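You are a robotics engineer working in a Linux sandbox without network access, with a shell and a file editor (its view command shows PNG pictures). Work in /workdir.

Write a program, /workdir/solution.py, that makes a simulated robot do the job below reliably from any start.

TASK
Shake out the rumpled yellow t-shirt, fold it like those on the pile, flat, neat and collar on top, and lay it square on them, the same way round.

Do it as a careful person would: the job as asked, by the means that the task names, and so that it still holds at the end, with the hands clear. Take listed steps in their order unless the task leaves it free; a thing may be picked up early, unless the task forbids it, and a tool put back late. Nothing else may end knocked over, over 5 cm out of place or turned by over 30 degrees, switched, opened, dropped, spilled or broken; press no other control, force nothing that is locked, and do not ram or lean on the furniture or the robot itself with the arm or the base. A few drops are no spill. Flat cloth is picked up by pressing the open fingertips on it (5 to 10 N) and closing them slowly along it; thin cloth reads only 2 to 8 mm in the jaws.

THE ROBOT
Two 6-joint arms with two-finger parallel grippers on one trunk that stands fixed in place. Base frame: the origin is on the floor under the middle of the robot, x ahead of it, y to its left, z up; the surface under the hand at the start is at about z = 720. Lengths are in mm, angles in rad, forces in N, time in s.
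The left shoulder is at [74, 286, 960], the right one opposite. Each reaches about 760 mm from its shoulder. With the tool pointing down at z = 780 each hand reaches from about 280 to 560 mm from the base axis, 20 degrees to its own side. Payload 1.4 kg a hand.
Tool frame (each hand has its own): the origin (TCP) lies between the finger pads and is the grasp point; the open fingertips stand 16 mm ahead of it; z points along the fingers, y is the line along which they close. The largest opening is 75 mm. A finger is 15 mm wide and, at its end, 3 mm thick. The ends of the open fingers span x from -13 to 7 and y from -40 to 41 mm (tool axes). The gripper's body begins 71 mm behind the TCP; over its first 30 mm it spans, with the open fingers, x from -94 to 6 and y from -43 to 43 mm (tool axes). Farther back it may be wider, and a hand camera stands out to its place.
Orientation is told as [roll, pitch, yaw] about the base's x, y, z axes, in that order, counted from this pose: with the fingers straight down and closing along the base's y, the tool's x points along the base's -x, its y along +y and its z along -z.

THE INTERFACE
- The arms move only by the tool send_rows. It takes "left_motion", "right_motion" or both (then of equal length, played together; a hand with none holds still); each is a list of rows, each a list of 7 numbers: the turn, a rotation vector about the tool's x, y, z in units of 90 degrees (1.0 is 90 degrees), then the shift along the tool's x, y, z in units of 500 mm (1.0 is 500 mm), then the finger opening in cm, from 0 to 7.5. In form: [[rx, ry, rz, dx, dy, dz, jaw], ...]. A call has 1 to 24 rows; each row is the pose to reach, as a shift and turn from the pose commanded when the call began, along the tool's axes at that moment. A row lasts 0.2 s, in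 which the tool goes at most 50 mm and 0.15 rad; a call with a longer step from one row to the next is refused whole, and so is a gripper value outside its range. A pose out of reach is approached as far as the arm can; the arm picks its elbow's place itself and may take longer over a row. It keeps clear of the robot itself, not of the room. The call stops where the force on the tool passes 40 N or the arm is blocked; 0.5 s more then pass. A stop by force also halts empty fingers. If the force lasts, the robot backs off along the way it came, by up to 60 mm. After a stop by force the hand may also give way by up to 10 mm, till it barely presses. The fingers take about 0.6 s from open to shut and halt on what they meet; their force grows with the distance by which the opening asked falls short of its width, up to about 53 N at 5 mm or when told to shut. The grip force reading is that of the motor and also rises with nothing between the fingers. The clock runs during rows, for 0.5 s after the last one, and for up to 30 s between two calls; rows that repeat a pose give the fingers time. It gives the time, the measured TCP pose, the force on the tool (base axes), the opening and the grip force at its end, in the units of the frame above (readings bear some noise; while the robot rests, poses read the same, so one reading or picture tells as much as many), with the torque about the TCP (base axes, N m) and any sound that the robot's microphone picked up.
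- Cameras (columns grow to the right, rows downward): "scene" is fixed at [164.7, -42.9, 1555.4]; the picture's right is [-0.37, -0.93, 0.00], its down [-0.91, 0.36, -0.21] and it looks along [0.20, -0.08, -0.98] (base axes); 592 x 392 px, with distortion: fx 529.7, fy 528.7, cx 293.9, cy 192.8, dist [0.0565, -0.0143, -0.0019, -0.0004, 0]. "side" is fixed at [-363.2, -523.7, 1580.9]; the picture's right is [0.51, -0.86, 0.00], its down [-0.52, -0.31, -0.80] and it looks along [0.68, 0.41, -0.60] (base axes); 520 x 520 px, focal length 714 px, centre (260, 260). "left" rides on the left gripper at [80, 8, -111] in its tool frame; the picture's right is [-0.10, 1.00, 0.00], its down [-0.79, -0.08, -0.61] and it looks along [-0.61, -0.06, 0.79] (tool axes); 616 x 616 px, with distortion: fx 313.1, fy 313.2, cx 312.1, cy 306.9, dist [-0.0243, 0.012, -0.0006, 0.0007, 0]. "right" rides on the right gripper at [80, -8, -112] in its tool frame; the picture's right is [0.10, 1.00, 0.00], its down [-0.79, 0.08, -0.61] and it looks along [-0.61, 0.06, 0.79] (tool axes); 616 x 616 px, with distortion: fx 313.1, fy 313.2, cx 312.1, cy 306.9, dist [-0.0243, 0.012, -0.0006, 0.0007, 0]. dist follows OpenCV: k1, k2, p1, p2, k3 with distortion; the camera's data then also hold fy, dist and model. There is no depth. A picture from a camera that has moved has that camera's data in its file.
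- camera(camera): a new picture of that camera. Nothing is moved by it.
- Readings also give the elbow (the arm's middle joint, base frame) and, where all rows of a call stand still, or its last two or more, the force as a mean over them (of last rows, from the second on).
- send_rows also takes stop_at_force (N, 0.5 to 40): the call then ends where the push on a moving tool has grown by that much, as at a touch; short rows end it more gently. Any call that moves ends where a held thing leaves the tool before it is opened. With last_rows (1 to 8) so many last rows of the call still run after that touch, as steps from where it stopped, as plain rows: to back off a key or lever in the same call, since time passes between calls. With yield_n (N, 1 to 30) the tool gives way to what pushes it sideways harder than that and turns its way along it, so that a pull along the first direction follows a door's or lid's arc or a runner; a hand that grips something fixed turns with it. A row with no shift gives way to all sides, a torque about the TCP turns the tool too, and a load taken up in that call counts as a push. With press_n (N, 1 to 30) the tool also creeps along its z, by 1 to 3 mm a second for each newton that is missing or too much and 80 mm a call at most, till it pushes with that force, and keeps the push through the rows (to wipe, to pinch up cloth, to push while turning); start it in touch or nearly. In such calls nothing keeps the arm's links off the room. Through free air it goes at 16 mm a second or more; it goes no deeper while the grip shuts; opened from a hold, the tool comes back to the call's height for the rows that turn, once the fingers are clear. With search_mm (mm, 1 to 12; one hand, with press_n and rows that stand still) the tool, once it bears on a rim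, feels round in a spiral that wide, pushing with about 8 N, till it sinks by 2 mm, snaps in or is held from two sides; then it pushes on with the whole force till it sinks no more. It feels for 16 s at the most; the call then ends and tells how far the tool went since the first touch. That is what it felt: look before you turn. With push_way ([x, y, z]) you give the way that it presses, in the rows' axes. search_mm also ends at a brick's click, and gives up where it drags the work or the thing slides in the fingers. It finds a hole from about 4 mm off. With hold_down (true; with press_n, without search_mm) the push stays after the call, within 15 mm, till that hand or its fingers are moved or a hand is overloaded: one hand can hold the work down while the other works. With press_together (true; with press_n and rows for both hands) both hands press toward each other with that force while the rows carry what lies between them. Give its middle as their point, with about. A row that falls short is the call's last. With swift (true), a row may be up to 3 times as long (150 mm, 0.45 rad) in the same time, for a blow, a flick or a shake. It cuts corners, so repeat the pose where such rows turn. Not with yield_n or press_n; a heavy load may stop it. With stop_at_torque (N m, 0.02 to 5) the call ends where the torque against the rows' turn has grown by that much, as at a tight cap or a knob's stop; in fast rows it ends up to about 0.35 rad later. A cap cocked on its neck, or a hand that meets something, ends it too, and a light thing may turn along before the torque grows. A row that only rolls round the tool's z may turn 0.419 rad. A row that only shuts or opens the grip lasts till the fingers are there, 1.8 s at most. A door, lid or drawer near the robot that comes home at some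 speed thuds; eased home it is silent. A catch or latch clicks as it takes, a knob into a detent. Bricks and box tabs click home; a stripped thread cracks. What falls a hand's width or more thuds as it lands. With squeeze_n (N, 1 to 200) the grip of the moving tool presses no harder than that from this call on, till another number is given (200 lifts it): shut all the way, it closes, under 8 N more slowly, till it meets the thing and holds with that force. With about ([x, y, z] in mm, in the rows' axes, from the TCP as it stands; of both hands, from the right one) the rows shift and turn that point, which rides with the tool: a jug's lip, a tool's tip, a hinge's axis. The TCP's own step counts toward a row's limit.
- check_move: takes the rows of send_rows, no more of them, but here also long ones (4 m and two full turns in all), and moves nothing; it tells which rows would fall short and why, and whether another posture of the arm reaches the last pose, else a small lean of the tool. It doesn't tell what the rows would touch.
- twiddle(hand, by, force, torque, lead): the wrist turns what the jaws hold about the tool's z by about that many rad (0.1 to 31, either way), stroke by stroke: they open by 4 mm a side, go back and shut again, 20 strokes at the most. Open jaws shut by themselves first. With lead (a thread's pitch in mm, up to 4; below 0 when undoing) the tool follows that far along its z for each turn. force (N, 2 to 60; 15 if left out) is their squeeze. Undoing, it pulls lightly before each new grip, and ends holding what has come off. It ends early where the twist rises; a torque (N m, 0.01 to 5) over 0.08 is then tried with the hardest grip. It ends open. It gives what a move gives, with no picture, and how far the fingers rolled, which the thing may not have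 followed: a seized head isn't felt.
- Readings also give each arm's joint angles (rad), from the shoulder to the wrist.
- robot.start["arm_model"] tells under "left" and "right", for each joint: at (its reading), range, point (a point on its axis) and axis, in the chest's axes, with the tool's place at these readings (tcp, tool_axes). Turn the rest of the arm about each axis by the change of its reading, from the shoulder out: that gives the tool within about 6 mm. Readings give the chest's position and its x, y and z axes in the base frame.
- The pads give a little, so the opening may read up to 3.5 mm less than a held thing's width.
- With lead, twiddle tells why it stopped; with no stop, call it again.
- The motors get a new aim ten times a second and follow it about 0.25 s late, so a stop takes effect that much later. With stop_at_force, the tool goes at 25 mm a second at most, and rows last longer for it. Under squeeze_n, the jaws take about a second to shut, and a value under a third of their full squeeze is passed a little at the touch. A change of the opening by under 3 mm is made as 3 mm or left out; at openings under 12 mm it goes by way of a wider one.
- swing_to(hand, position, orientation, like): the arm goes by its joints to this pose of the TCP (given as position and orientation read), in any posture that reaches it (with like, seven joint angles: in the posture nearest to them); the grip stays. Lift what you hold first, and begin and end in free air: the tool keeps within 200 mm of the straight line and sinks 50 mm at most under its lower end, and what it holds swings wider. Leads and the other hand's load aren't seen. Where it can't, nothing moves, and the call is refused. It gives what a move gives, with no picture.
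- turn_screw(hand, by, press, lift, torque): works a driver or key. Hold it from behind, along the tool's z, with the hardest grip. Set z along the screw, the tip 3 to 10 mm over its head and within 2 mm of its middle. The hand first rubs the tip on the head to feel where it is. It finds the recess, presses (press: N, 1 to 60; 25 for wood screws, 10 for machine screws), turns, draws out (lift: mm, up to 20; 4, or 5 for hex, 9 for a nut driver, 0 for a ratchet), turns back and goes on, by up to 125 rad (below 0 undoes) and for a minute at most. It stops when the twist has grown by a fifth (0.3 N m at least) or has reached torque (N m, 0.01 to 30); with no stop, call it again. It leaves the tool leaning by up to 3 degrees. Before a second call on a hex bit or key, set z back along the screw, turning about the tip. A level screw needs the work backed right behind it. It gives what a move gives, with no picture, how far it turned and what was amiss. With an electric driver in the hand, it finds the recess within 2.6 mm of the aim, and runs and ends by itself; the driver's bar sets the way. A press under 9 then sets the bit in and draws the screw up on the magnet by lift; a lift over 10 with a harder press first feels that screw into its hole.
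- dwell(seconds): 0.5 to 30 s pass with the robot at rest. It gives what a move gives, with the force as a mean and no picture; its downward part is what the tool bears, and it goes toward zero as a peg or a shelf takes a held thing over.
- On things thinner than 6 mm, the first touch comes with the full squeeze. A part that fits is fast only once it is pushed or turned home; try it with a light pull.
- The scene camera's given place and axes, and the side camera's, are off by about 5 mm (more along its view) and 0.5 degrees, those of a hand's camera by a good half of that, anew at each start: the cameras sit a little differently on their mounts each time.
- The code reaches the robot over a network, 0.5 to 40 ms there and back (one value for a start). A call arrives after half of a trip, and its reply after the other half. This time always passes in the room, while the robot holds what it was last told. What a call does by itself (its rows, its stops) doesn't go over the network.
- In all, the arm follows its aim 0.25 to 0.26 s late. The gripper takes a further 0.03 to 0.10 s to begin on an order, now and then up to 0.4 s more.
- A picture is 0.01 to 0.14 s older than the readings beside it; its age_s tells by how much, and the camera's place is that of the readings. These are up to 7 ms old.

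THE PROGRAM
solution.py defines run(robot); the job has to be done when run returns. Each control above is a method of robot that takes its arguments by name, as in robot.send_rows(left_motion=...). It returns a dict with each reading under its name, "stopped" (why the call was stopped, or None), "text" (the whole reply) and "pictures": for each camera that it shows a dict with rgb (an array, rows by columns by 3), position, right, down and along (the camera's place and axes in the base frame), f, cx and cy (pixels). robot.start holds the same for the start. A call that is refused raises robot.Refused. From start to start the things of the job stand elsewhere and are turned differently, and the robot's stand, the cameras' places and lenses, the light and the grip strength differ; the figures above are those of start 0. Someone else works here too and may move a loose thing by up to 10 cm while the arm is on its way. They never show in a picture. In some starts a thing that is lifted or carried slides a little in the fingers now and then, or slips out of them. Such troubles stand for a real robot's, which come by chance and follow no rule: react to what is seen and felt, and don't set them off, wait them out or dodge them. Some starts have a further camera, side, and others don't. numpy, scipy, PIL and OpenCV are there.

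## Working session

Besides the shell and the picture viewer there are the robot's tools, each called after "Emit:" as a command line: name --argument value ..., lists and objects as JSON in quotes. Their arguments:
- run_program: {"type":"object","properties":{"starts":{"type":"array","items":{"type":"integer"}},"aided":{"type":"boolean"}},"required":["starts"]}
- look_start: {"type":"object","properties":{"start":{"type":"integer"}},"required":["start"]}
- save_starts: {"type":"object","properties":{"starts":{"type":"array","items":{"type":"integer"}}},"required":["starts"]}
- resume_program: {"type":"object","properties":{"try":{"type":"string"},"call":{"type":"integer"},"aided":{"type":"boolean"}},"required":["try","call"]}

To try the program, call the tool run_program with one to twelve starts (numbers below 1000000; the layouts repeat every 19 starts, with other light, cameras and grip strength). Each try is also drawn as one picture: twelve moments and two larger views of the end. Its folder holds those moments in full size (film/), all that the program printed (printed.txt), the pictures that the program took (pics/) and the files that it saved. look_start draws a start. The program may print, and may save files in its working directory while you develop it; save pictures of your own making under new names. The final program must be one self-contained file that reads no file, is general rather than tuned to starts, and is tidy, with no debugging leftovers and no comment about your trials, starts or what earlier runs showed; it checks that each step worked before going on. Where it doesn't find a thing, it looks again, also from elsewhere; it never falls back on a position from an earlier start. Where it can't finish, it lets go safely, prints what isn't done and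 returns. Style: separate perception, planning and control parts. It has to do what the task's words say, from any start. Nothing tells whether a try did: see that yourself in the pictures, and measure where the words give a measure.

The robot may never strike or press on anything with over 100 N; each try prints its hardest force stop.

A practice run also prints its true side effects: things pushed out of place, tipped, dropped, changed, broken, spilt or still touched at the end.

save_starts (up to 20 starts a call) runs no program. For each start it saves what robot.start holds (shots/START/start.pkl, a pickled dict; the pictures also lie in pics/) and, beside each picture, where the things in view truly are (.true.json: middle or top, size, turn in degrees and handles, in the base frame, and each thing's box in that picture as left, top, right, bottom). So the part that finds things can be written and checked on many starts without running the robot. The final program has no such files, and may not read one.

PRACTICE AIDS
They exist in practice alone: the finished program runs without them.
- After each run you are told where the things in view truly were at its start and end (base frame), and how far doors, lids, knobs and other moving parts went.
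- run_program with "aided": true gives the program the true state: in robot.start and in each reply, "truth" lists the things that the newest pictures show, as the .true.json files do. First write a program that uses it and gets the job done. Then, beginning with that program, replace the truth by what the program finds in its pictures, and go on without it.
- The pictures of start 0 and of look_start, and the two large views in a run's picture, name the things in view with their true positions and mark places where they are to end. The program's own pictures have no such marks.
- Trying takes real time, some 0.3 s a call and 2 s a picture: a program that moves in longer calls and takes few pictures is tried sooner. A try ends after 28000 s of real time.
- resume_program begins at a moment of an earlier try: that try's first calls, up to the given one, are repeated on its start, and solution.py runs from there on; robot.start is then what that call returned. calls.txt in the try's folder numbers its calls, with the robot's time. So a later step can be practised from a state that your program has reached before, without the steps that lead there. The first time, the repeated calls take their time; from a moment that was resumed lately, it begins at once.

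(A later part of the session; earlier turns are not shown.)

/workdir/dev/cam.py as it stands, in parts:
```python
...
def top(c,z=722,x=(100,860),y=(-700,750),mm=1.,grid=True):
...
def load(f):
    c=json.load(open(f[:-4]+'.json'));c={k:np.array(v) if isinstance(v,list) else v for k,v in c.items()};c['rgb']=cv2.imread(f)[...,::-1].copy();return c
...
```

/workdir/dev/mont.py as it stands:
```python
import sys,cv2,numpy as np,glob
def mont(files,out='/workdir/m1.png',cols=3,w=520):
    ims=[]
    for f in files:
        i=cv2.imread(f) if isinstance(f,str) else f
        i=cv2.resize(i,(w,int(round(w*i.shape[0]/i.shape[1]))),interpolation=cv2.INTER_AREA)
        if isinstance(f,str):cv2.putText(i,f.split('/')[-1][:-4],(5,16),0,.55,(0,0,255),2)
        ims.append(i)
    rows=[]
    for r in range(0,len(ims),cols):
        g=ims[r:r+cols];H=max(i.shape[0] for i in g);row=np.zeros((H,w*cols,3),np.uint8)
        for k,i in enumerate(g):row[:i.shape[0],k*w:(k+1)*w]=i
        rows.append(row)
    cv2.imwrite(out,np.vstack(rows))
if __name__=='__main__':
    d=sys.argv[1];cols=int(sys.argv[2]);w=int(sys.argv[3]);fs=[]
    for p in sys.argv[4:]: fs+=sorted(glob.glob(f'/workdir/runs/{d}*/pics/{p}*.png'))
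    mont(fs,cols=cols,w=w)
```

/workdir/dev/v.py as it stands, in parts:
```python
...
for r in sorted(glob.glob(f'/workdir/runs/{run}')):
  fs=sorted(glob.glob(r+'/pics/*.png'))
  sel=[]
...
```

Emit:
run_program --starts '[0,1,2,3,4,5,7,8,9,10,13,17]' --aided true

```text
start 0: the program ran to its end; ended at 137 s after 75 calls; force stops 0; side effects: tee pile was pushed out of place; picture: runs/014_start0/film.png
truly, at the start (base frame, mm): yellow t-shirt middle [422.0, -74.0, 722.0], its own corners (two of the hem, then the upper outer ends) [[198.0, 103.0, 722.0], [183.0, -230.0, 722.0], [525.0, -332.0, 723.0], [548.0, 173.0, 723.0]], the middle of its top edge [625.0, -83.0, 722.0], 100% lying open; folded yellow t-shirt middle [371.0, -488.0, 751.0], turned -89.0 degrees; folded yellow t-shirt middle [369.0, -485.0, 730.0], turned -91.0 degrees; checked tea towel middle [364.0, 360.0, 733.0], its own corners [[203.0, 254.0, 721.0], [487.0, 214.0, 721.0], [517.0, 467.0, 721.0], [239.0, 479.0, 721.0]], 48% lying open
truly, at the end (base frame, mm): yellow t-shirt middle [360.0, -148.0, 772.0], its own corners (two of the hem, then the upper outer ends) [[445.0, -70.0, 771.0], [460.0, -218.0, 769.0], [414.0, -112.0, 775.0], [420.0, -156.0, 767.0]], the middle of its top edge [475.0, -163.0, 763.0], 32% lying open; checked tea towel middle [364.0, 360.0, 733.0], its own corners [[203.0, 254.0, 721.0], [487.0, 214.0, 721.0], [517.0, 467.0, 721.0], [239.0, 479.0, 721.0]], 48% lying open; folded yellow t-shirt middle [370.0, -151.0, 751.0], turned -88.0 degrees; folded yellow t-shirt middle [369.0, -152.0, 730.0], turned -88.0 degrees

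start 1: the program ran to its end; ended at 129 s after 74 calls; force stops 0; side effects: tee pile was pushed out of place; picture: runs/014_start1/film.png
truly, at the start (base frame, mm): yellow t-shirt middle [421.0, 15.0, 722.0], its own corners (two of the hem, then the upper outer ends) [[183.0, 172.0, 722.0], [197.0, -161.0, 722.0], [546.0, -232.0, 722.0], [525.0, 272.0, 723.0]], the middle of its top edge [624.0, 23.0, 722.0], 100% lying open; folded yellow t-shirt middle [371.0, -388.0, 751.0], turned -89.0 degrees; checked tea towel middle [364.0, 460.0, 733.0], its own corners [[203.0, 354.0, 721.0], [487.0, 313.0, 721.0], [517.0, 566.0, 721.0], [240.0, 579.0, 721.0]], 48% lying open; folded yellow t-shirt middle [369.0, -385.0, 730.0], turned -91.0 degrees
truly, at the end (base frame, mm): yellow t-shirt middle [381.0, -139.0, 773.0], its own corners (two of the hem, then the upper outer ends) [[472.0, -44.0, 769.0], [459.0, -197.0, 768.0], [446.0, -117.0, 771.0], [451.0, -135.0, 768.0]], the middle of its top edge [499.0, -152.0, 763.0], 32% lying open; checked tea towel middle [364.0, 460.0, 733.0], its own corners [[203.0, 354.0, 721.0], [487.0, 313.0, 721.0], [517.0, 566.0, 721.0], [240.0, 579.0, 721.0]], 48% lying open; folded yellow t-shirt middle [384.0, -136.0, 751.0], turned -92.0 degrees; folded yellow t-shirt middle [381.0, -140.0, 730.0], turned -92.0 degrees

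start 2: the program ran to its end; ended at 137 s after 75 calls; force stops 0; side effects: tee pile was pushed out of place; picture: runs/014_start2/film.png
truly, at the start (base frame, mm): yellow t-shirt middle [428.0, -19.0, 722.0], its own corners (two of the hem, then the upper outer ends) [[202.0, 154.0, 722.0], [192.0, -179.0, 722.0], [535.0, -275.0, 722.0], [550.0, 229.0, 723.0]], the middle of its top edge [631.0, -25.0, 722.0], 100% lying open; folded yellow t-shirt middle [371.0, -438.0, 751.0], turned -89.0 degrees; folded yellow t-shirt middle [369.0, -435.0, 730.0], turned -91.0 degrees; checked tea towel middle [364.0, 410.0, 733.0], its own corners [[203.0, 304.0, 721.0], [487.0, 263.0, 721.0], [517.0, 516.0, 721.0], [240.0, 529.0, 721.0]], 48% lying open
truly, at the end (base frame, mm): yellow t-shirt middle [368.0, -146.0, 773.0], its own corners (two of the hem, then the upper outer ends) [[458.0, -86.0, 768.0], [442.0, -165.0, 775.0], [414.0, -139.0, 773.0], [428.0, -183.0, 777.0]], the middle of its top edge [484.0, -152.0, 758.0], 29% lying open; checked tea towel middle [364.0, 410.0, 733.0], its own corners [[203.0, 304.0, 721.0], [487.0, 263.0, 721.0], [517.0, 516.0, 721.0], [240.0, 529.0, 721.0]], 48% lying open; folded yellow t-shirt middle [366.0, -163.0, 751.0], turned -90.0 degrees; folded yellow t-shirt middle [364.0, -166.0, 730.0], turned -90.0 degrees

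start 3: the program ran to its end; ended at 135 s after 74 calls; force stops 0; side effects: tee pile was pushed out of place; picture: runs/014_start3/film.png
truly, at the start (base frame, mm): yellow t-shirt middle [434.0, 25.0, 722.0], its own corners (two of the hem, then the upper outer ends) [[200.0, 187.0, 722.0], [206.0, -146.0, 722.0], [554.0, -225.0, 723.0], [544.0, 279.0, 723.0]], the middle of its top edge [637.0, 29.0, 722.0], 100% lying open; folded yellow t-shirt middle [371.0, -388.0, 751.0], turned -89.0 degrees; folded yellow t-shirt middle [369.0, -385.0, 730.0], turned -91.0 degrees; checked tea towel middle [364.0, 460.0, 733.0], its own corners [[203.0, 354.0, 721.0], [487.0, 313.0, 721.0], [517.0, 566.0, 721.0], [240.0, 579.0, 721.0]], 48% lying open
truly, at the end (base frame, mm): yellow t-shirt middle [361.0, -122.0, 773.0], its own corners (two of the hem, then the upper outer ends) [[452.0, -73.0, 769.0], [456.0, -159.0, 770.0], [435.0, -108.0, 773.0], [440.0, -134.0, 768.0]], the middle of its top edge [467.0, -132.0, 763.0], 29% lying open; checked tea towel middle [364.0, 460.0, 733.0], its own corners [[203.0, 354.0, 721.0], [487.0, 313.0, 721.0], [517.0, 566.0, 721.0], [240.0, 579.0, 721.0]], 48% lying open; folded yellow t-shirt middle [355.0, -136.0, 751.0], turned -85.0 degrees; folded yellow t-shirt middle [358.0, -134.0, 730.0], turned -86.0 degrees

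start 4: the program ran to its end; ended at 145 s after 84 calls; force stops 0; side effects: none; picture: runs/014_start4/film.png
truly, at the start (base frame, mm): yellow t-shirt middle [456.0, -31.0, 722.0], its own corners (two of the hem, then the upper outer ends) [[216.0, 123.0, 722.0], [234.0, -209.0, 722.0], [584.0, -277.0, 723.0], [557.0, 227.0, 723.0]], the middle of its top edge [659.0, -20.0, 722.0], 100% lying open; folded yellow t-shirt middle [421.0, -438.0, 751.0], turned -89.0 degrees; folded yellow t-shirt middle [419.0, -435.0, 730.0], turned -91.0 degrees; checked tea towel middle [414.0, 410.0, 733.0], its own corners [[253.0, 304.0, 721.0], [537.0, 263.0, 721.0], [567.0, 516.0, 721.0], [290.0, 529.0, 721.0]], 48% lying open
truly, at the end (base frame, mm): yellow t-shirt middle [382.0, 84.0, 735.0], its own corners (two of the hem, then the upper outer ends) [[318.0, 161.0, 721.0], [325.0, 43.0, 721.0], [408.0, 36.0, 721.0], [412.0, 75.0, 721.0]], the middle of its top edge [508.0, 62.0, 722.0], 32% lying open; folded yellow t-shirt middle [421.0, -438.0, 751.0], turned -89.0 degrees; folded yellow t-shirt middle [419.0, -435.0, 730.0], turned -91.0 degrees; checked tea towel middle [414.0, 410.0, 733.0], its own corners [[253.0, 304.0, 721.0], [537.0, 263.0, 721.0], [567.0, 516.0, 721.0], [290.0, 529.0, 721.0]], 48% lying open

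start 5: the program ran to its end; ended at 142 s after 82 calls; force stops 0; side effects: none; picture: runs/014_start5/film.png
truly, at the start (base frame, mm): yellow t-shirt middle [435.0, -31.0, 722.0], its own corners (two of the hem, then the upper outer ends) [[215.0, 151.0, 722.0], [193.0, -182.0, 722.0], [533.0, -290.0, 723.0], [566.0, 214.0, 723.0]], the middle of its top edge [638.0, -44.0, 722.0], 100% lying open; folded yellow t-shirt middle [371.0, -438.0, 751.0], turned -89.0 degrees; folded yellow t-shirt middle [369.0, -435.0, 730.0], turned -91.0 degrees; checked tea towel middle [364.0, 410.0, 733.0], its own corners [[203.0, 304.0, 721.0], [487.0, 263.0, 721.0], [517.0, 516.0, 721.0], [240.0, 529.0, 721.0]], 48% lying open
truly, at the end (base frame, mm): yellow t-shirt middle [378.0, 95.0, 734.0], its own corners (two of the hem, then the upper outer ends) [[318.0, 126.0, 721.0], [330.0, 59.0, 721.0], [383.0, 48.0, 723.0], [409.0, 172.0, 721.0]], the middle of its top edge [529.0, 100.0, 722.0], 35% lying open; folded yellow t-shirt middle [371.0, -438.0, 751.0], turned -89.0 degrees; folded yellow t-shirt middle [369.0, -435.0, 730.0], turned -91.0 degrees; checked tea towel middle [364.0, 410.0, 733.0], its own corners [[203.0, 304.0, 721.0], [487.0, 263.0, 721.0], [517.0, 516.0, 721.0], [240.0, 529.0, 721.0]], 48% lying open

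start 7: the program ran to its end; ended at 208 s after 128 calls; force stops 0; side effects: none; picture: runs/014_start7/film.png
truly, at the start (base frame, mm): yellow t-shirt middle [403.0, -28.0, 722.0], its own corners (two of the hem, then the upper outer ends) [[169.0, 135.0, 722.0], [174.0, -198.0, 722.0], [522.0, -279.0, 723.0], [514.0, 226.0, 723.0]], the middle of its top edge [606.0, -25.0, 722.0], 100% lying open; folded yellow t-shirt middle [371.0, -438.0, 751.0], turned -89.0 degrees; folded yellow t-shirt middle [369.0, -435.0, 730.0], turned -91.0 degrees; checked tea towel middle [364.0, 410.0, 733.0], its own corners [[203.0, 304.0, 721.0], [487.0, 263.0, 721.0], [517.0, 516.0, 721.0], [240.0, 529.0, 721.0]], 48% lying open
truly, at the end (base frame, mm): yellow t-shirt middle [367.0, 124.0, 741.0], its own corners (two of the hem, then the upper outer ends) [[349.0, 234.0, 722.0], [319.0, 57.0, 722.0], [395.0, 96.0, 721.0], [352.0, 145.0, 731.0]], the middle of its top edge [440.0, 112.0, 722.0], 24% lying open; folded yellow t-shirt middle [371.0, -438.0, 751.0], turned -89.0 degrees; folded yellow t-shirt middle [369.0, -435.0, 730.0], turned -91.0 degrees; checked tea towel middle [364.0, 410.0, 733.0], its own corners [[203.0, 304.0, 721.0], [487.0, 263.0, 721.0], [517.0, 516.0, 721.0], [240.0, 529.0, 721.0]], 48% lying open

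start 8: the program ran to its end; ended at 131 s after 75 calls; force stops 0; side effects: none; picture: runs/014_start8/film.png
truly, at the start (base frame, mm): yellow t-shirt middle [466.0, -85.0, 722.0], its own corners (two of the hem, then the upper outer ends) [[238.0, 86.0, 722.0], [231.0, -246.0, 722.0], [575.0, -340.0, 723.0], [587.0, 164.0, 723.0]], the middle of its top edge [669.0, -90.0, 722.0], 100% lying open; folded yellow t-shirt middle [421.0, -488.0, 751.0], turned -89.0 degrees; folded yellow t-shirt middle [419.0, -485.0, 730.0], turned -91.0 degrees; checked tea towel middle [414.0, 360.0, 733.0], its own corners [[253.0, 254.0, 721.0], [537.0, 213.0, 721.0], [567.0, 466.0, 721.0], [290.0, 479.0, 721.0]], 48% lying open
truly, at the end (base frame, mm): yellow t-shirt middle [383.0, 42.0, 740.0], its own corners (two of the hem, then the upper outer ends) [[316.0, 107.0, 722.0], [434.0, 30.0, 734.0], [446.0, 66.0, 737.0], [441.0, 31.0, 721.0]], the middle of its top edge [466.0, -25.0, 725.0], 26% lying open; folded yellow t-shirt middle [421.0, -488.0, 751.0], turned -89.0 degrees; checked tea towel middle [414.0, 360.0, 733.0], its own corners [[253.0, 254.0, 721.0], [537.0, 213.0, 721.0], [567.0, 466.0, 721.0], [290.0, 479.0, 721.0]], 48% lying open; folded yellow t-shirt middle [419.0, -485.0, 730.0], turned -91.0 degrees

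start 9: the program ran to its end; ended at 143 s after 83 calls; force stops 0; side effects: none; picture: runs/014_start9/film.png
truly, at the start (base frame, mm): yellow t-shirt middle [437.0, -45.0, 722.0], its own corners (two of the hem, then the upper outer ends) [[205.0, 121.0, 722.0], [206.0, -212.0, 722.0], [553.0, -297.0, 723.0], [551.0, 208.0, 723.0]], the middle of its top edge [640.0, -45.0, 722.0], 100% lying open; folded yellow t-shirt middle [371.0, -438.0, 751.0], turned -89.0 degrees; folded yellow t-shirt middle [369.0, -435.0, 730.0], turned -91.0 degrees; checked tea towel middle [364.0, 410.0, 733.0], its own corners [[203.0, 304.0, 721.0], [487.0, 263.0, 721.0], [517.0, 516.0, 721.0], [240.0, 529.0, 721.0]], 48% lying open
truly, at the end (base frame, mm): yellow t-shirt middle [385.0, 104.0, 733.0], its own corners (two of the hem, then the upper outer ends) [[394.0, 152.0, 727.0], [379.0, 78.0, 721.0], [388.0, 33.0, 725.0], [443.0, 137.0, 728.0]], the middle of its top edge [539.0, 102.0, 722.0], 36% lying open; folded yellow t-shirt middle [371.0, -438.0, 751.0], turned -89.0 degrees; folded yellow t-shirt middle [369.0, -435.0, 730.0], turned -91.0 degrees; checked tea towel middle [364.0, 410.0, 733.0], its own corners [[203.0, 304.0, 721.0], [487.0, 263.0, 721.0], [517.0, 516.0, 721.0], [240.0, 529.0, 721.0]], 48% lying open

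start 10: the program ran to its end; ended at 185 s after 131 calls; force stops 1, the hardest at 40 N; side effects: tee pile was pushed out of place; picture: runs/014_start10/film.png
truly, at the start (base frame, mm): yellow t-shirt middle [401.0, 25.0, 722.0], its own corners (two of the hem, then the upper outer ends) [[159.0, 177.0, 722.0], [181.0, -156.0, 722.0], [532.0, -219.0, 723.0], [499.0, 284.0, 723.0]], the middle of its top edge [604.0, 38.0, 722.0], 100% lying open; folded yellow t-shirt middle [371.0, -388.0, 751.0], turned -89.0 degrees; folded yellow t-shirt middle [369.0, -385.0, 730.0], turned -91.0 degrees; checked tea towel middle [364.0, 460.0, 733.0], its own corners [[203.0, 354.0, 721.0], [487.0, 313.0, 721.0], [517.0, 566.0, 721.0], [240.0, 579.0, 721.0]], 48% lying open
truly, at the end (base frame, mm): yellow t-shirt middle [473.0, -197.0, 756.0], its own corners (two of the hem, then the upper outer ends) [[437.0, -64.0, 724.0], [411.0, -224.0, 764.0], [503.0, -249.0, 721.0], [593.0, -102.0, 731.0]], the middle of its top edge [532.0, -280.0, 737.0], 37% lying open; checked tea towel middle [364.0, 460.0, 733.0], its own corners [[203.0, 354.0, 721.0], [487.0, 313.0, 721.0], [517.0, 566.0, 721.0], [240.0, 579.0, 721.0]], 48% lying open; folded yellow t-shirt middle [369.0, -168.0, 751.0], turned -99.0 degrees; folded yellow t-shirt middle [378.0, -172.0, 730.0], turned -94.0 degrees

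start 13: the program ran to its end; ended at 145 s after 74 calls; force stops 0; side effects: tee pile was pushed out of place; picture: runs/014_start13/film.png
truly, at the start (base frame, mm): yellow t-shirt middle [415.0, 63.0, 722.0], its own corners (two of the hem, then the upper outer ends) [[182.0, 227.0, 722.0], [186.0, -106.0, 722.0], [533.0, -188.0, 723.0], [527.0, 317.0, 723.0]], the middle of its top edge [618.0, 65.0, 722.0], 100% lying open; folded yellow t-shirt middle [371.0, -338.0, 751.0], turned -89.0 degrees; folded yellow t-shirt middle [369.0, -335.0, 730.0], turned -91.0 degrees; checked tea towel middle [364.0, 510.0, 733.0], its own corners [[203.0, 404.0, 721.0], [487.0, 363.0, 721.0], [517.0, 616.0, 721.0], [240.0, 629.0, 721.0]], 48% lying open
truly, at the end (base frame, mm): yellow t-shirt middle [380.0, -174.0, 774.0], its own corners (two of the hem, then the upper outer ends) [[474.0, -140.0, 770.0], [465.0, -253.0, 772.0], [461.0, -209.0, 767.0], [435.0, -187.0, 767.0]], the middle of its top edge [492.0, -148.0, 764.0], 31% lying open; checked tea towel middle [364.0, 510.0, 733.0], its own corners [[203.0, 404.0, 721.0], [487.0, 363.0, 721.0], [517.0, 616.0, 721.0], [240.0, 629.0, 721.0]], 48% lying open; folded yellow t-shirt middle [379.0, -169.0, 751.0], turned -93.0 degrees; folded yellow t-shirt middle [375.0, -173.0, 730.0], turned -93.0 degrees

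start 17: the program ran to its end; ended at 147 s after 106 calls; force stops 0; side effects: tee pile was pushed out of place; picture: runs/014_start17/film.png
truly, at the start (base frame, mm): yellow t-shirt middle [460.0, 110.0, 722.0], its own corners (two of the hem, then the upper outer ends) [[221.0, 266.0, 722.0], [236.0, -67.0, 722.0], [586.0, -137.0, 723.0], [563.0, 367.0, 723.0]], the middle of its top edge [663.0, 119.0, 722.0], 100% lying open; folded yellow t-shirt middle [371.0, -288.0, 751.0], turned -89.0 degrees; folded yellow t-shirt middle [369.0, -285.0, 730.0], turned -91.0 degrees; checked tea towel middle [364.0, 560.0, 733.0], its own corners [[203.0, 454.0, 721.0], [487.0, 413.0, 721.0], [517.0, 666.0, 721.0], [240.0, 679.0, 721.0]], 48% lying open
truly, at the end (base frame, mm): yellow t-shirt middle [448.0, -119.0, 761.0], its own corners (two of the hem, then the upper outer ends) [[485.0, -14.0, 726.0], [390.0, -202.0, 742.0], [428.0, -239.0, 721.0], [548.0, -93.0, 739.0]], the middle of its top edge [567.0, -120.0, 722.0], 31% lying open; checked tea towel middle [364.0, 560.0, 733.0], its own corners [[203.0, 454.0, 721.0], [487.0, 413.0, 721.0], [517.0, 666.0, 721.0], [240.0, 679.0, 721.0]], 48% lying open; folded yellow t-shirt middle [362.0, -100.0, 751.0], turned -91.0 degrees; folded yellow t-shirt middle [368.0, -103.0, 730.0], turned -90.0 degrees
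```

```bash
cd /workdir/dev; cat > w.py <<'EOF'
import sys,glob,re,os
from cam import *
from mont import mont
# w.py run cols w tag[:cam[+k]] ... ; pictures found by the TRUTH lines of the log
run=sys.argv[1];cols=int(sys.argv[2]);w=int(sys.argv[3]);ims=[]
Y=eval(os.environ.get("Y","(-300,300)"));X=eval(os.environ.get("X","(170,720)"));Z=float(os.environ.get("Z",724))
S=os.environ.get('S')
rs=[f'/workdir/runs/{run}_start{s}' for s in S.split(',')] if S else sorted(glob.glob(f'/workdir/runs/{run}_*'),key=lambda r:int(r.split('start')[-1]))
for r in rs:
    tags=[l.split()[2] for l in open(r+'/log.txt') if l.startswith('TRUTH')]
    fs=sorted(glob.glob(r+'/pics/*.png'));sc=[f for f in fs if 'scene' in f][1:]
    for p in sys.argv[4:]:
        t,_,cam=p.partition(':');cam,_,k=cam.partition('+')
        try:
            f=sc[tags.index(t)]
            if cam:f=[x for x in fs if cam in x.split('/')[-1] and x>f][int(k or 0)]
        except (ValueError,IndexError):
            if not os.environ.get('SKIP'):ims.append(np.zeros((10,w,3),np.uint8))
            continue
        im=cv2.imread(f) if cam else top(load(f),z=Z,y=Y,x=X,mm=(Y[1]-Y[0])/w,grid=w>250)
        cv2.putText(im,r.split('start')[-1]+' '+t,(40,im.shape[0]-8),0,.55*im.shape[1]/w,(255,255,255),2)
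        ims.append(im)
mont(ims,cols=cols,w=w)
EOF
python3 w.py 014 6 320 A B C; for s in 0 1 2 3 4 5 7 8 9 10 13 17; do echo $s $(grep -h 'shut' ../runs/014_start$s/log.txt | sed 's/.* w//' | cut -d' ' -f1) $(grep -h '^W [BC]' ../runs/014_start$s/log.txt| sed 's/@[-0-9]*//g'); done
```

```text
0 4.6 3.4 3.4 4.0 6.3 7.6 W B 192 634 216 195 189 188 188 189 W C 237 480 188 203 212 218 223 227
1 6.4 3.2 3.9 3.9 6.9 5.1 W B 199 613 202 189 185 184 181 178 W C 261 509 187 200 211 219 225 234
2 5.3 4.0 4.0 4.3 7.8 4.3 W B 200 640 173 169 177 181 184 185 W C 237 486 159 183 189 193 199 200
3 3.6 3.2 3.8 4.4 6.4 6.8 W B 202 637 171 161 163 163 165 172 W C 227 473 161 183 187 196 216 232
4 4.3 3.3 3.1 4.5 6.8 6.2 6.4 5.1 W B 195 632 141 186 183 177 173 176 W C 228 463 181 198 217 218 198 194
5 3.7 3.8 3.0 3.4 7.0 6.7 5.6 4.5 W B 194 625 183 178 179 179 183 189 W C 230 464 182 186 193 194 194 194
7 3.5 2.9 3.8 0.0 0.0 1.6 4.8 3.5 3.5 7.0 4.8 0.0 0.0 0.0 W B 184 615 219 190 177 150 150 139 W C 213 456 178 189 226 183 169 165
8 3.5 3.7 3.3 3.3 0.0 0.0 0.7 4.8 W B 203 648 133 147 150 153 160 168 W C 254 508 68 133 175 201 217 110
9 4.1 4.1 4.1 3.9 3.2 6.5 4.6 4.1 W B 199 642 118 146 150 152 157 163 W C 239 463 154 167 176 187 204 220
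10 2.9 2.6 3.8 0.0 0.0 0.0 4.2 3.4 0.0 0.0 0.0 0.0 0.0 1.0 W B 173 535 179 163 143 127 101 98 W C 244 565 153 166 173 217 262 187
13 3.7 3.7 3.4 3.7 6.5 4.7 W B 199 633 188 181 178 174 189 193 W C 247 493 83 123 153 182 208 227
17 0.0 0.0 0.0 3.9 3.4 3.6 0.0 0.0 0.0 4.4 W B 285 659 127 182 126 97 122 151 W C 250 566 163 175 199 216 195 169
```

View /workdir/m1.png

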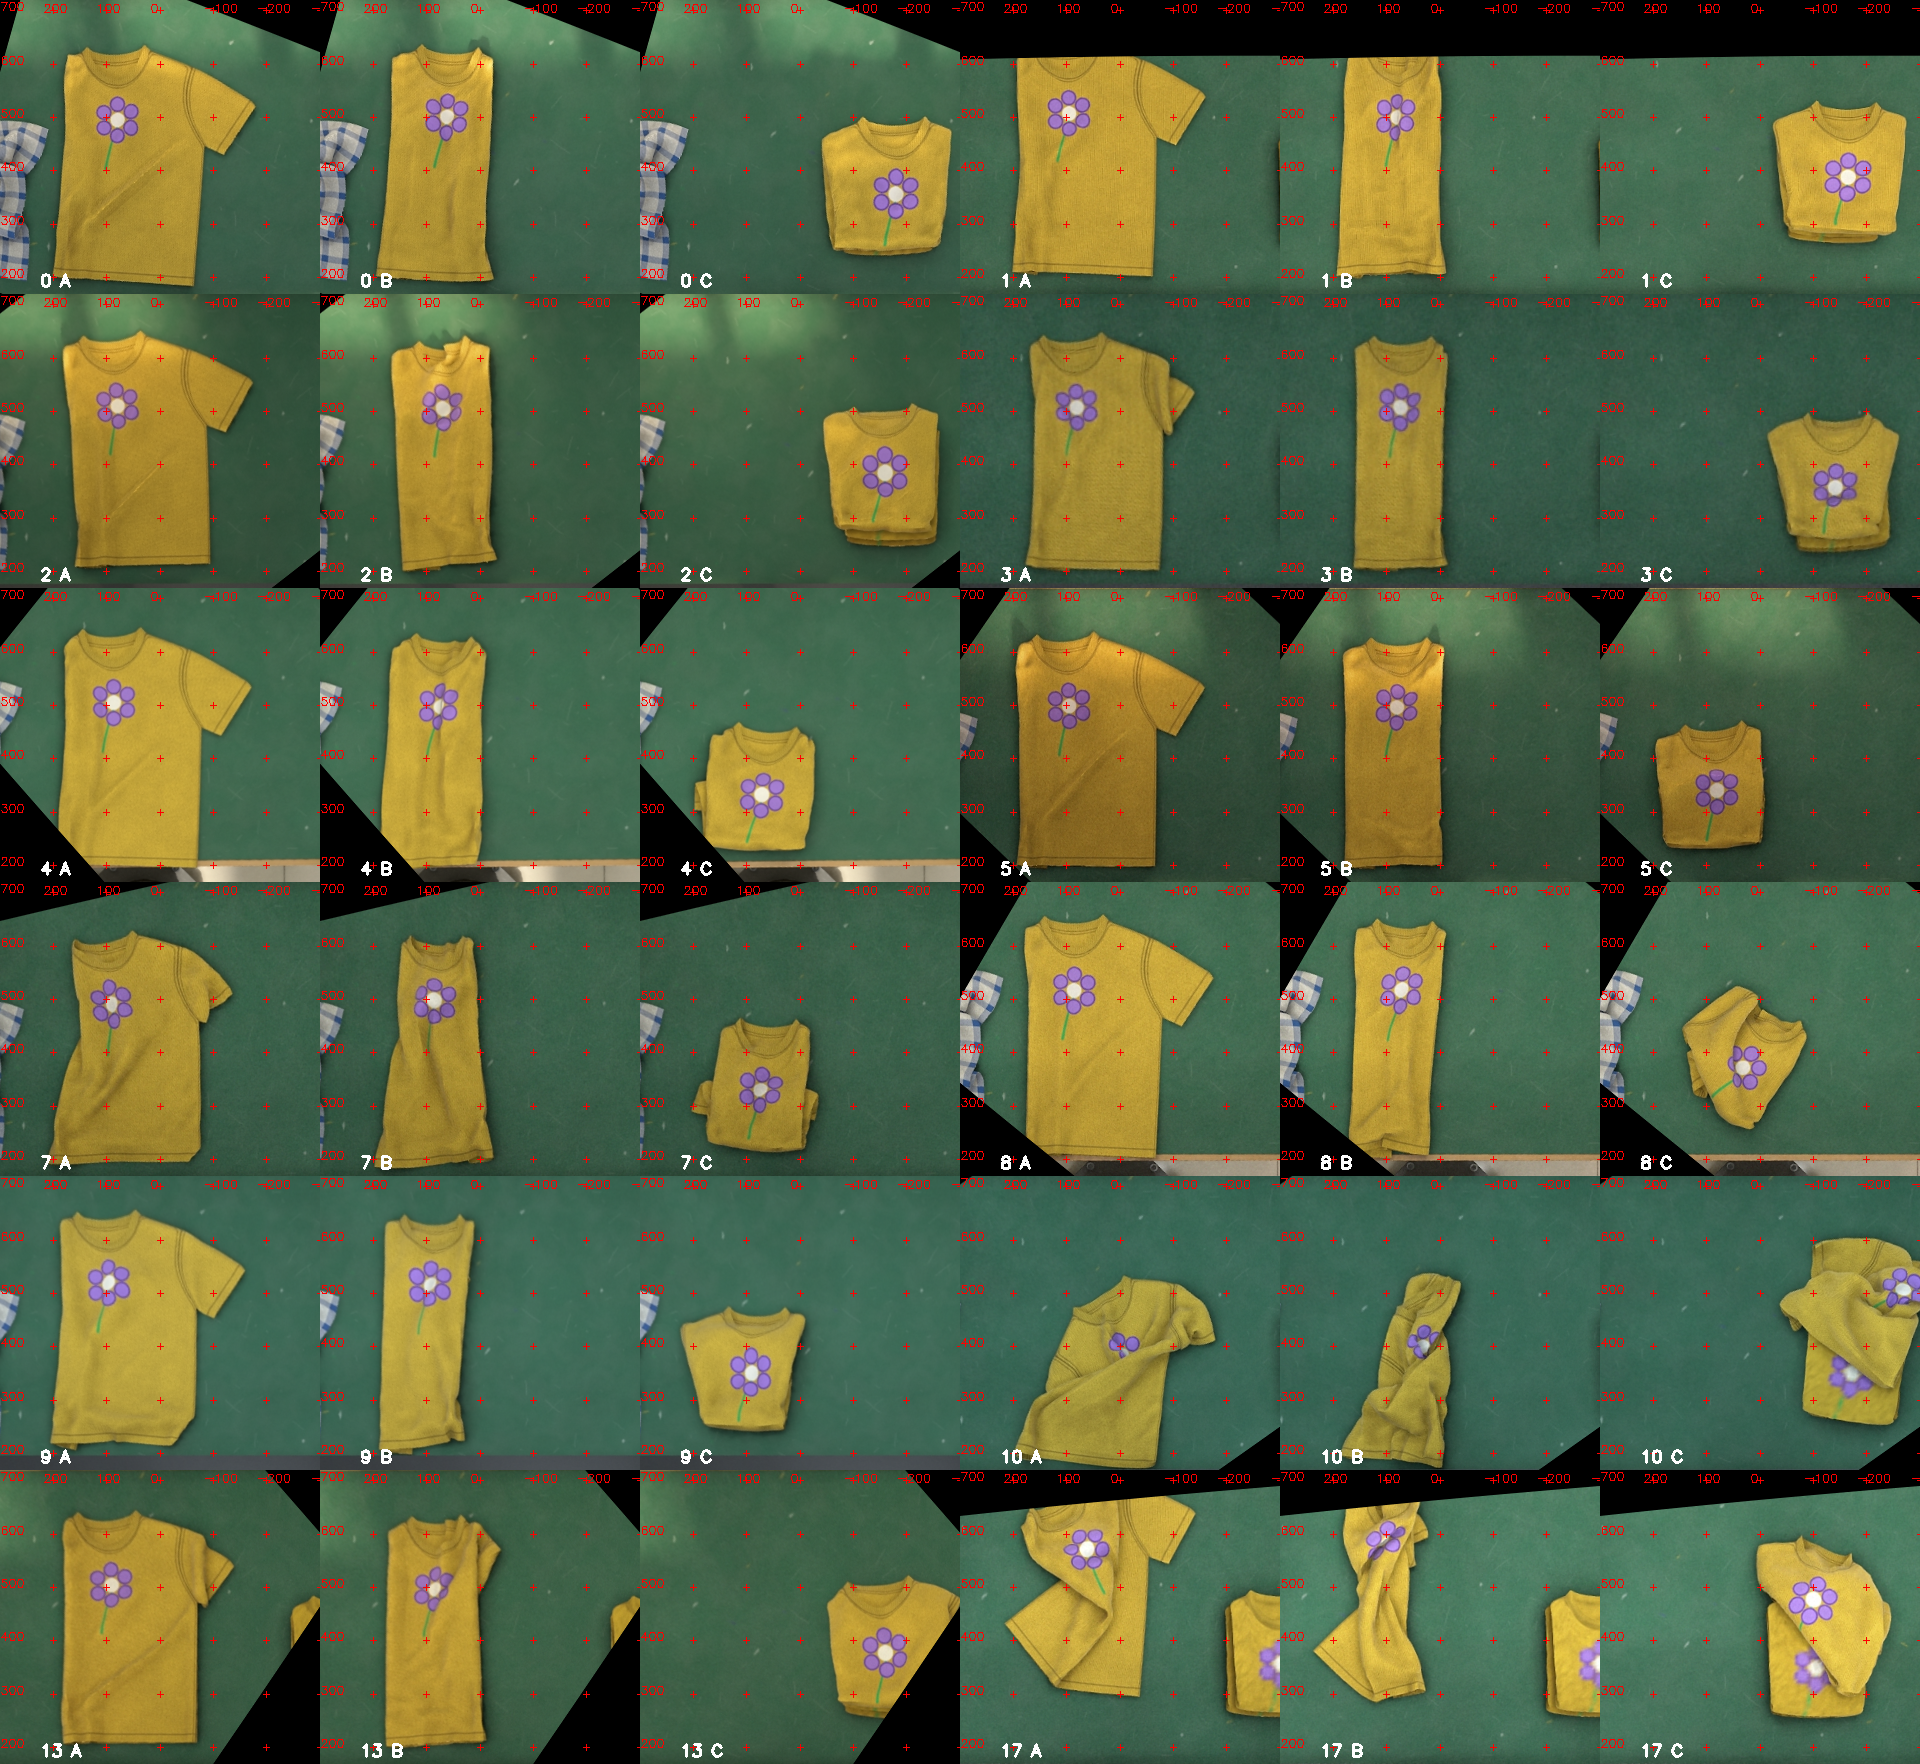

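```bash
cd /workdir/runs; head -14 014_start17/log.txt | cut -c1-200; echo; grep -B2 EMPTY 014_start7/log.txt 014_start8/log.txt 014_start10/log.txt -h | grep -v -e EMPTY -e '^--' | cut -c1-120 | head -36; ls 014_start17/pics | grep png | head -12 | tr '\n' ' '
```

```text
{'A': 'part', 'C': 'pile', 'Z': 230, 'vh': 84, 'vs': 82, 'd': 62, 're': 'x'}
   ! 3 right : row 2 (row 2:  the robot's body; short by 10.0 mm and 0.07 rad)
   ! 4 right : row 1 (row 1:  the robot's body; short by 0.0 mm and 0.0 rad)
   ! 5 right : row 1 (row 1:  the robot's body; short by 0.0 mm and 0.0 rad)
   ! 6 right : row 1 (row 1:  the robot's body; short by 2.0 mm and 0.0 rad)
[6] t=8.8 press |r [272 187 734] y3 l[-4 -4] d[0 0 0] F[-0 -0 0] w49.9 0.0
[7] t=9.9 shut |r [271 187 734] y3 l[-4 -4] d[-0 0 -0] F[0 1 1] w0.0 40.1
EMPTY
   ! 11 right : row 2 (row 2:  the robot's body; short by 11.0 mm and 0.052 rad)
   ! 12 right : row 1 (row 1:  the robot's body; short by 0.0 mm and 0.0 rad)
   ! 13 right : row 1 (row 1:  the robot's body; short by 1.0 mm and 0.0 rad)
   ! 14 right : row 1 (row 1:  the robot's body; short by 2.0 mm and 0.0 rad)
[14] t=14.9 press |r [276 186 739] y3 l[-6 -3] d[0 0 0] F[0 -0 0] w50.2 0.0
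[15] t=16.1 shut |r [276 187 738] y3 l[-6 -3] d[0 1 -1] F[2 1 2] w0.0 42.2

[30] t=54.8 press |l [664 109 720] y3 l[-36 -2] d[3 -2 -5] F[-4 1 6] w49.6 0.1
[31] t=55.9 shut |l [671 106 719] y3 l[-36 -2] d[9 -4 -5] F[-2 -0 4] w0.0 38.6
[37] t=61.5 press |l [675 108 719] y3 l[-37 -2] d[7 -3 -5] F[-5 2 6] w49.9 0.4
[38] t=62.6 shut |l [680 104 720] y3 l[-37 -2] d[12 -6 -4] F[-2 0 3] w0.0 36.4
[104] t=179.2 press |r [429 16 747] y90 l[-0 -20] d[8 13 12] F[-2 -3 7] w69.8 0.3
[105] t=180.3 shut |r [421 15 743] y90 l[-0 -20] d[1 11 9] F[-2 -4 6] w0.0 38.2
[110] t=184.4 press |r [432 16 743] y90 l[-0 -20] d[5 12 9] F[-2 -3 7] w70.4 0.9
[111] t=186.0 shut |r [419 17 740] y90 l[-0 -20] d[-7 14 6] F[-5 -6 9] w0.0 36.8
[116] t=190.1 press |r [438 17 743] y90 l[-0 -20] d[5 13 9] F[-3 -4 7] w70.4 0.6
[117] t=191.2 shut |r [428 17 740] y90 l[-0 -20] d[-5 13 6] F[-5 -5 10] w0.0 35.1
[46] t=87.8 press |l [416 151 727] y-93 l[1 28] d[2 3 -1] F[-3 2 8] w55.0 0.0
[47] t=93.3 shut |l [430 148 727] y-93 l[1 28] d[16 0 -2] F[0 0 4] w0.0 30.9
[52] t=97.4 press |l [422 152 727] y-93 l[1 28] d[2 4 -1] F[-5 2 9] w54.8 0.1
[53] t=99.6 shut |l [436 148 726] y-93 l[1 28] d[16 -0 -2] F[-0 1 6] w0.0 45.7
[58] t=104.2 press |l [427 151 727] y-93 l[1 28] d[1 3 -1] F[-4 2 10] w55.0 0.0
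[59] t=109.8 shut |l [442 148 726] y-93 l[1 28] d[15 -0 -2] F[0 1 6] w0.7 0.1
[29] t=50.3 press |l [662 104 744] y-1 l[-39 1] d[-9 6 20] F[-10 3 8] w49.7 0.0
[30] t=51.5 shut |l [672 88 745] y-1 l[-39 1] d[0 -10 21] F[-6 -0 6] w0.0 46.0
[35] t=56.1 press |l [680 98 745] y-1 l[-40 1] d[2 -0 21] F[-10 3 10] w50.2 0.0
[36] t=57.5 shut |l [686 87 746] y-1 l[-40 1] d[8 -10 22] F[-1 -1 6] w0.0 41.7
[41] t=62.1 press |l [685 97 745] y-1 l[-42 1] d[1 -1 21] F[-9 3 13] w50.3 0.2
[42] t=63.3 shut |l [691 86 747] y-1 l[-42 1] d[7 -12 22] F[-6 1 11] w0.0 45.9
[83] t=137.8 press |l [292 141 732] y-96 l[3 28] d[1 1 4] F[-2 1 11] w54.6 0.1
[84] t=138.9 shut |l [292 141 729] y-96 l[3 28] d[1 1 1] F[-0 0 3] w0.0 46.3
[89] t=143.6 press |l [298 141 732] y-96 l[3 28] d[2 1 4] F[-1 1 12] w55.1 0.0
[90] t=144.7 shut |l [303 139 730] y-96 l[3 28] d[6 -0 1] F[0 1 4] w0.0 41.5
[95] t=149.2 press |l [305 140 731] y-96 l[2 28] d[-0 -0 -3] F[-2 3 14] w54.7 0.0
[96] t=150.3 shut |l [316 137 730] y-96 l[2 28] d[11 -4 -4] F[-0 2 6] w0.0 42.0
[101] t=155.9 press |r [279 -10 723] y84 l[-3 -28] d[5 -1 -5] F[-2 -2 10] w54.9 0.1
[102] t=157.0 shut |r [282 -8 723] y84 l[-3 -28] d[7 1 -5] F[-1 -2 6] w0.0 42.4
[107] t=161.2 press |r [287 -12 723] y84 l[-3 -28] d[7 -2 -5] F[-3 -3 13] w55.0 0.1
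[108] t=162.1 shut |r [291 -9 723] y84 l[-3 -28] d[10 1 -5] F[-0 -2 8] w0.0 43.7
[113] t=166.8 press |r [291 -9 723] y84 l[-3 -28] d[5 -0 -5] F[-3 -4 15] w55.0 0.1
[114] t=167.9 shut |r [295 -5 723] y84 l[-3 -28] d[8 4 -5] F[-2 -5 11] w1.0 60.1
000_left.png 000_right.png 000_scene.png 000_side.png 011_right.png 020_right.png 029_right.png 048_scene.png 075_scene.png 076_side.png 077_right.png 084_scene.png 
```

```bash
cd /workdir/dev; S=0,1,2,3 python3 w.py 014 5 384 far:left side:left side:left+1 side:side C:side
```

```text
(no output)
```

View /workdir/m1.png

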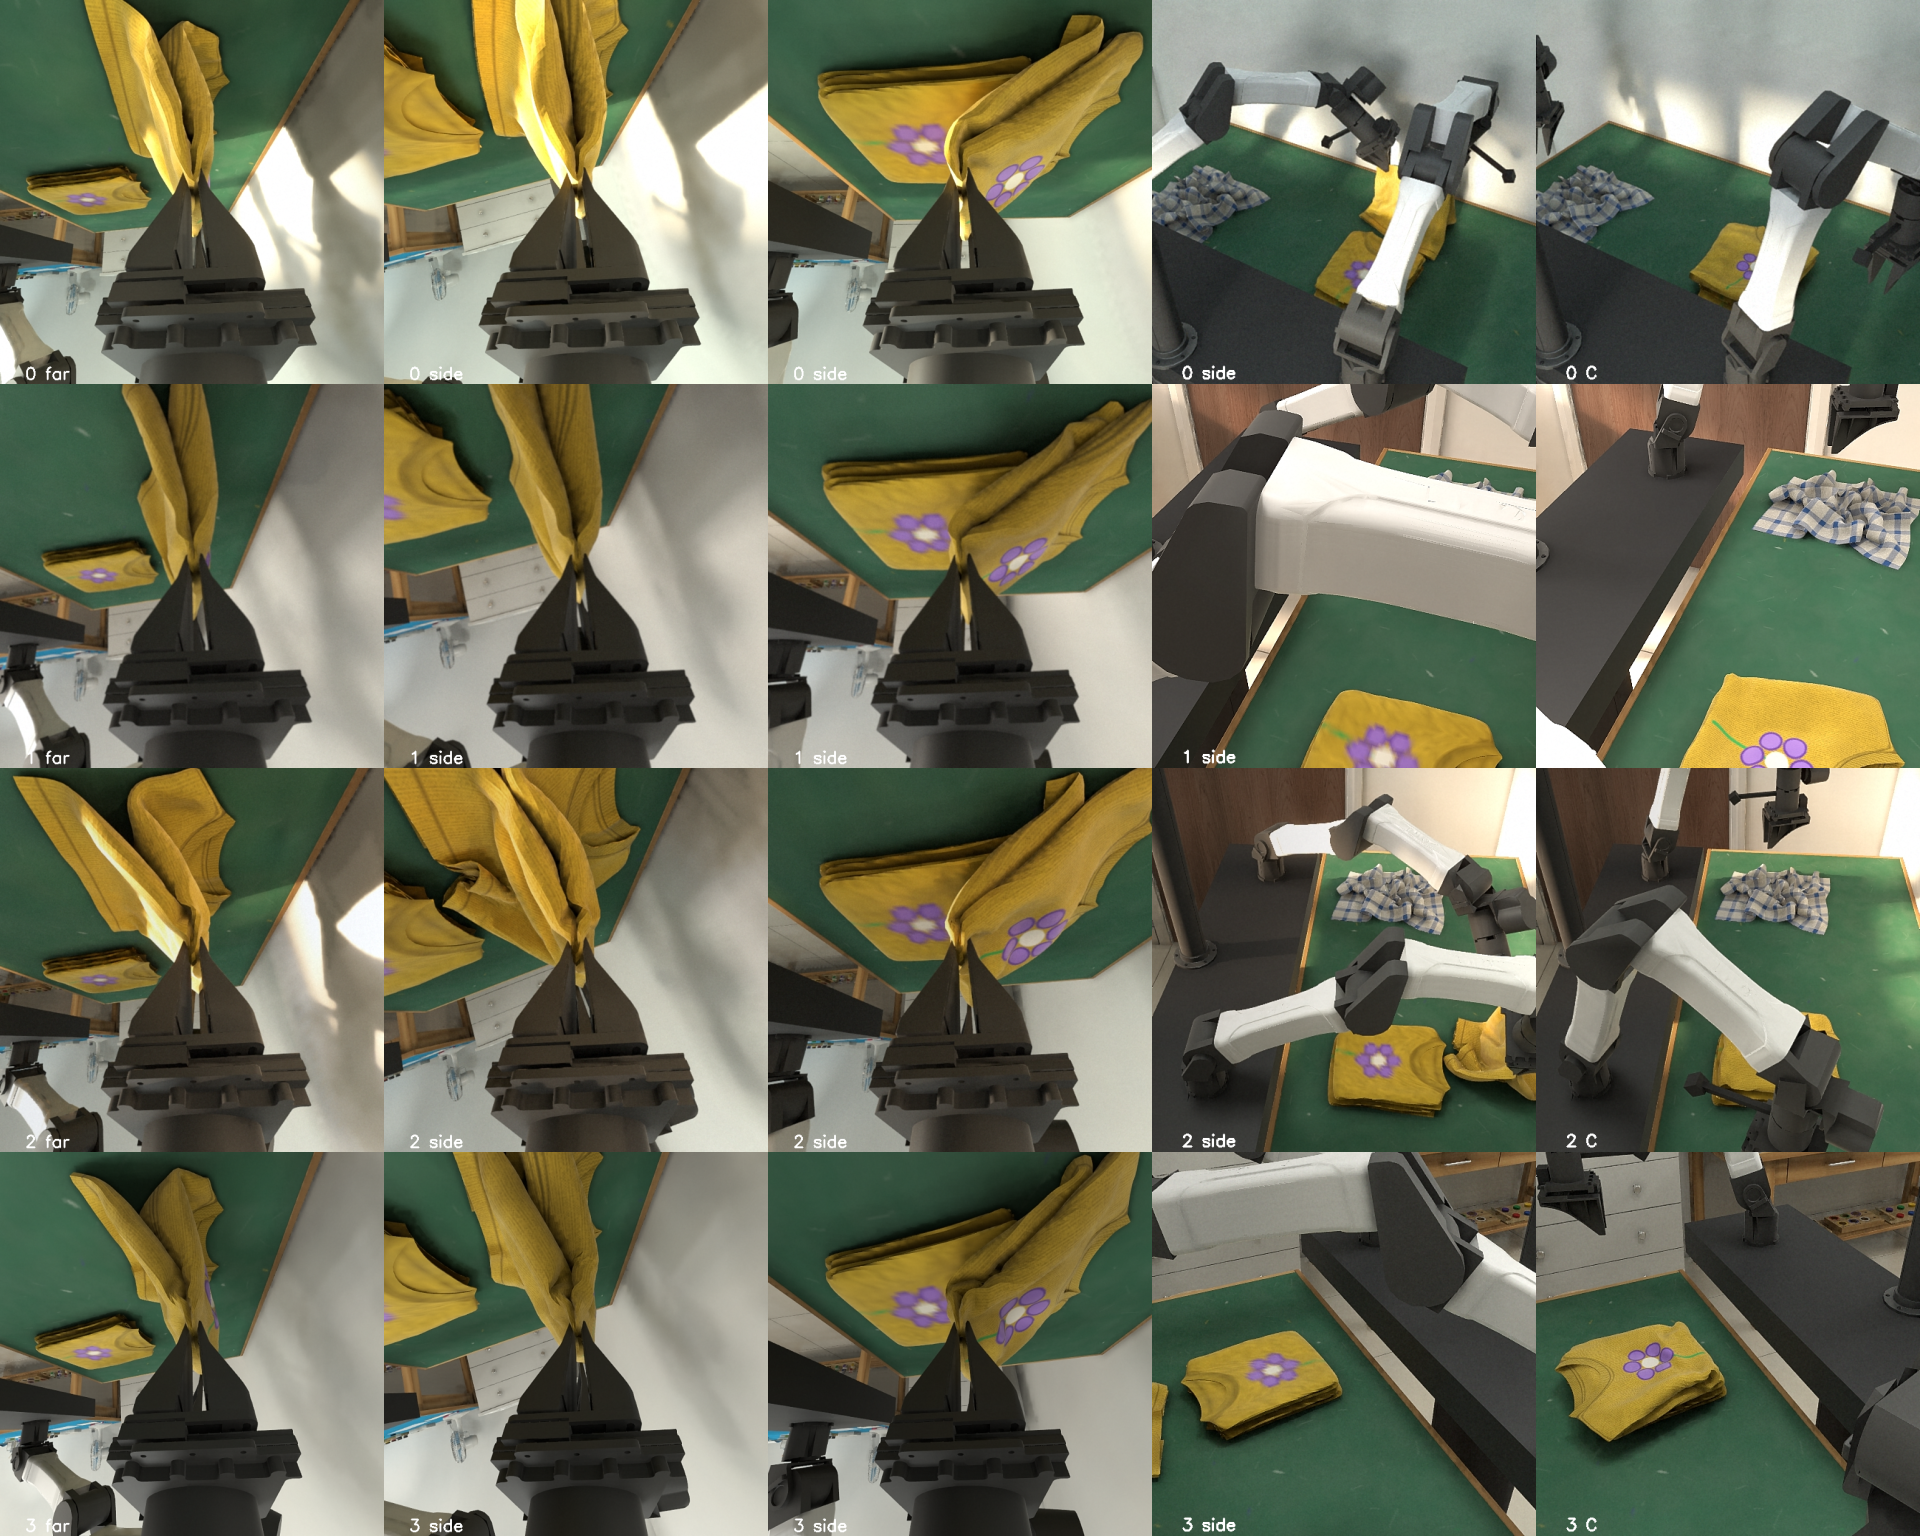

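```bash
cd /workdir/dev; grep -h 'TRUTH.* C ' ../runs/014_start{0,1,2,3,13,5}/log.txt | cut -c1-50; grep -h -E 'laid' ../runs/014_start{0,2}/log.txt | cut -c1-170; grep -h 'TRUTH.*sh' ../runs/014_start{7,10}/log.txt; SKIP=1 X="(150,760)" S=7,10 python3 w.py 014 4 400 sh sh:side shaken; mv ../m1.png ../m2.png; SKIP=1 S=0,1,2,3,5 Z=785 X="(220,540)" Y="(-310,10)" python3 w.py 014 4 400 C; python3 -c "
import cv2,numpy as np
a=cv2.imread('/workdir/m2.png');b=cv2.imread('/workdir/m1.png');cv2.imwrite('/workdir/m1.png',np.vstack([a,b[:400]]))"
```

```text
TRUTH 74 C [[360,-148,772],794,[[445,-70,771],[460
TRUTH 73 C [[381,-139,773],797,[[472,-44,769],[459
TRUTH 74 C [[368,-146,773],797,[[458,-86,768],[442
TRUTH 73 C [[361,-122,773],800,[[452,-73,769],[456
TRUTH 73 C [[380,-174,774],805,[[474,-140,770],[46
TRUTH 61 C [[338,88,733],763,[[314,121,721],[324,5
[15] t=26.7 laid |l [605 164 737] y-0 l[-31 1] d[0 -2 -3] F[0 -1 0] w3.1 53.1 |r [263 164 740] y-0 l[2 -30] d[0 -2 0] F[-1 -3 0] w4.6 52.7
[36] t=68.8 laid |l [253 22 739] y-2 l[8 30] d[1 2 -1] F[-0 1 -0] w3.4 19.2 |r [592 8 736] y-2 l[-34 1] d[1 2 -4] F[4 3 -1] w4.0 19.2
[71] t=126.8 laid |l [285 -89 787] y-90 l[-0 28] d[3 -0 -3] F[2 -1 -0] w6.3 43.1 |r [285 -211 790] y90 l[-0 -28] d[3 2 -0] F[0 0 1] w7.6 6.1
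[15] t=33.9 laid |l [603 167 731] y0 l[-25 1] d[-2 1 -9] F[-2 0 1] w4.0 15.2 |r [258 156 745] y-0 l[4 -30] d[1 -2 5] F[-1 -2 0] w3.1 49.5
[36] t=74.5 laid |l [254 4 742] y3 l[8 30] d[1 2 2] F[-1 -0 1] w4.0 13.0 |r [613 16 739] y3 l[-38 -2] d[5 5 -2] F[2 2 1] w4.3 15.1
[71] t=126.9 laid |l [285 -100 789] y-90 l[-0 28] d[4 1 -1] F[1 -1 1] w7.4 8.3 |r [287 -223 784] y90 l[-0 -28] d[6 2 -6] F[1 -1 -0] w4.0 50.1
TRUTH 15 sh [[271,0,1010],1171,[[235,151,784],[243,-170,800],[329,-153,1071],[321,137,1039]],[351,12,1139]] real 299
TRUTH 20 shaken [[469,4,727],750,[[257,148,725],[277,-154,722],[571,-149,721],[527,136,721]],[654,18,722]] real 356
TRUTH 15 sh [[282,12,1012],1164,[[260,182,801],[251,-136,786],[315,-158,1056],[354,170,1079]],[364,-2,1111]] real 251
TRUTH 20 shaken [[467,11,727],763,[[268,178,722],[271,-147,721],[536,-159,721],[564,173,721]],[638,7,722]] real 335
```

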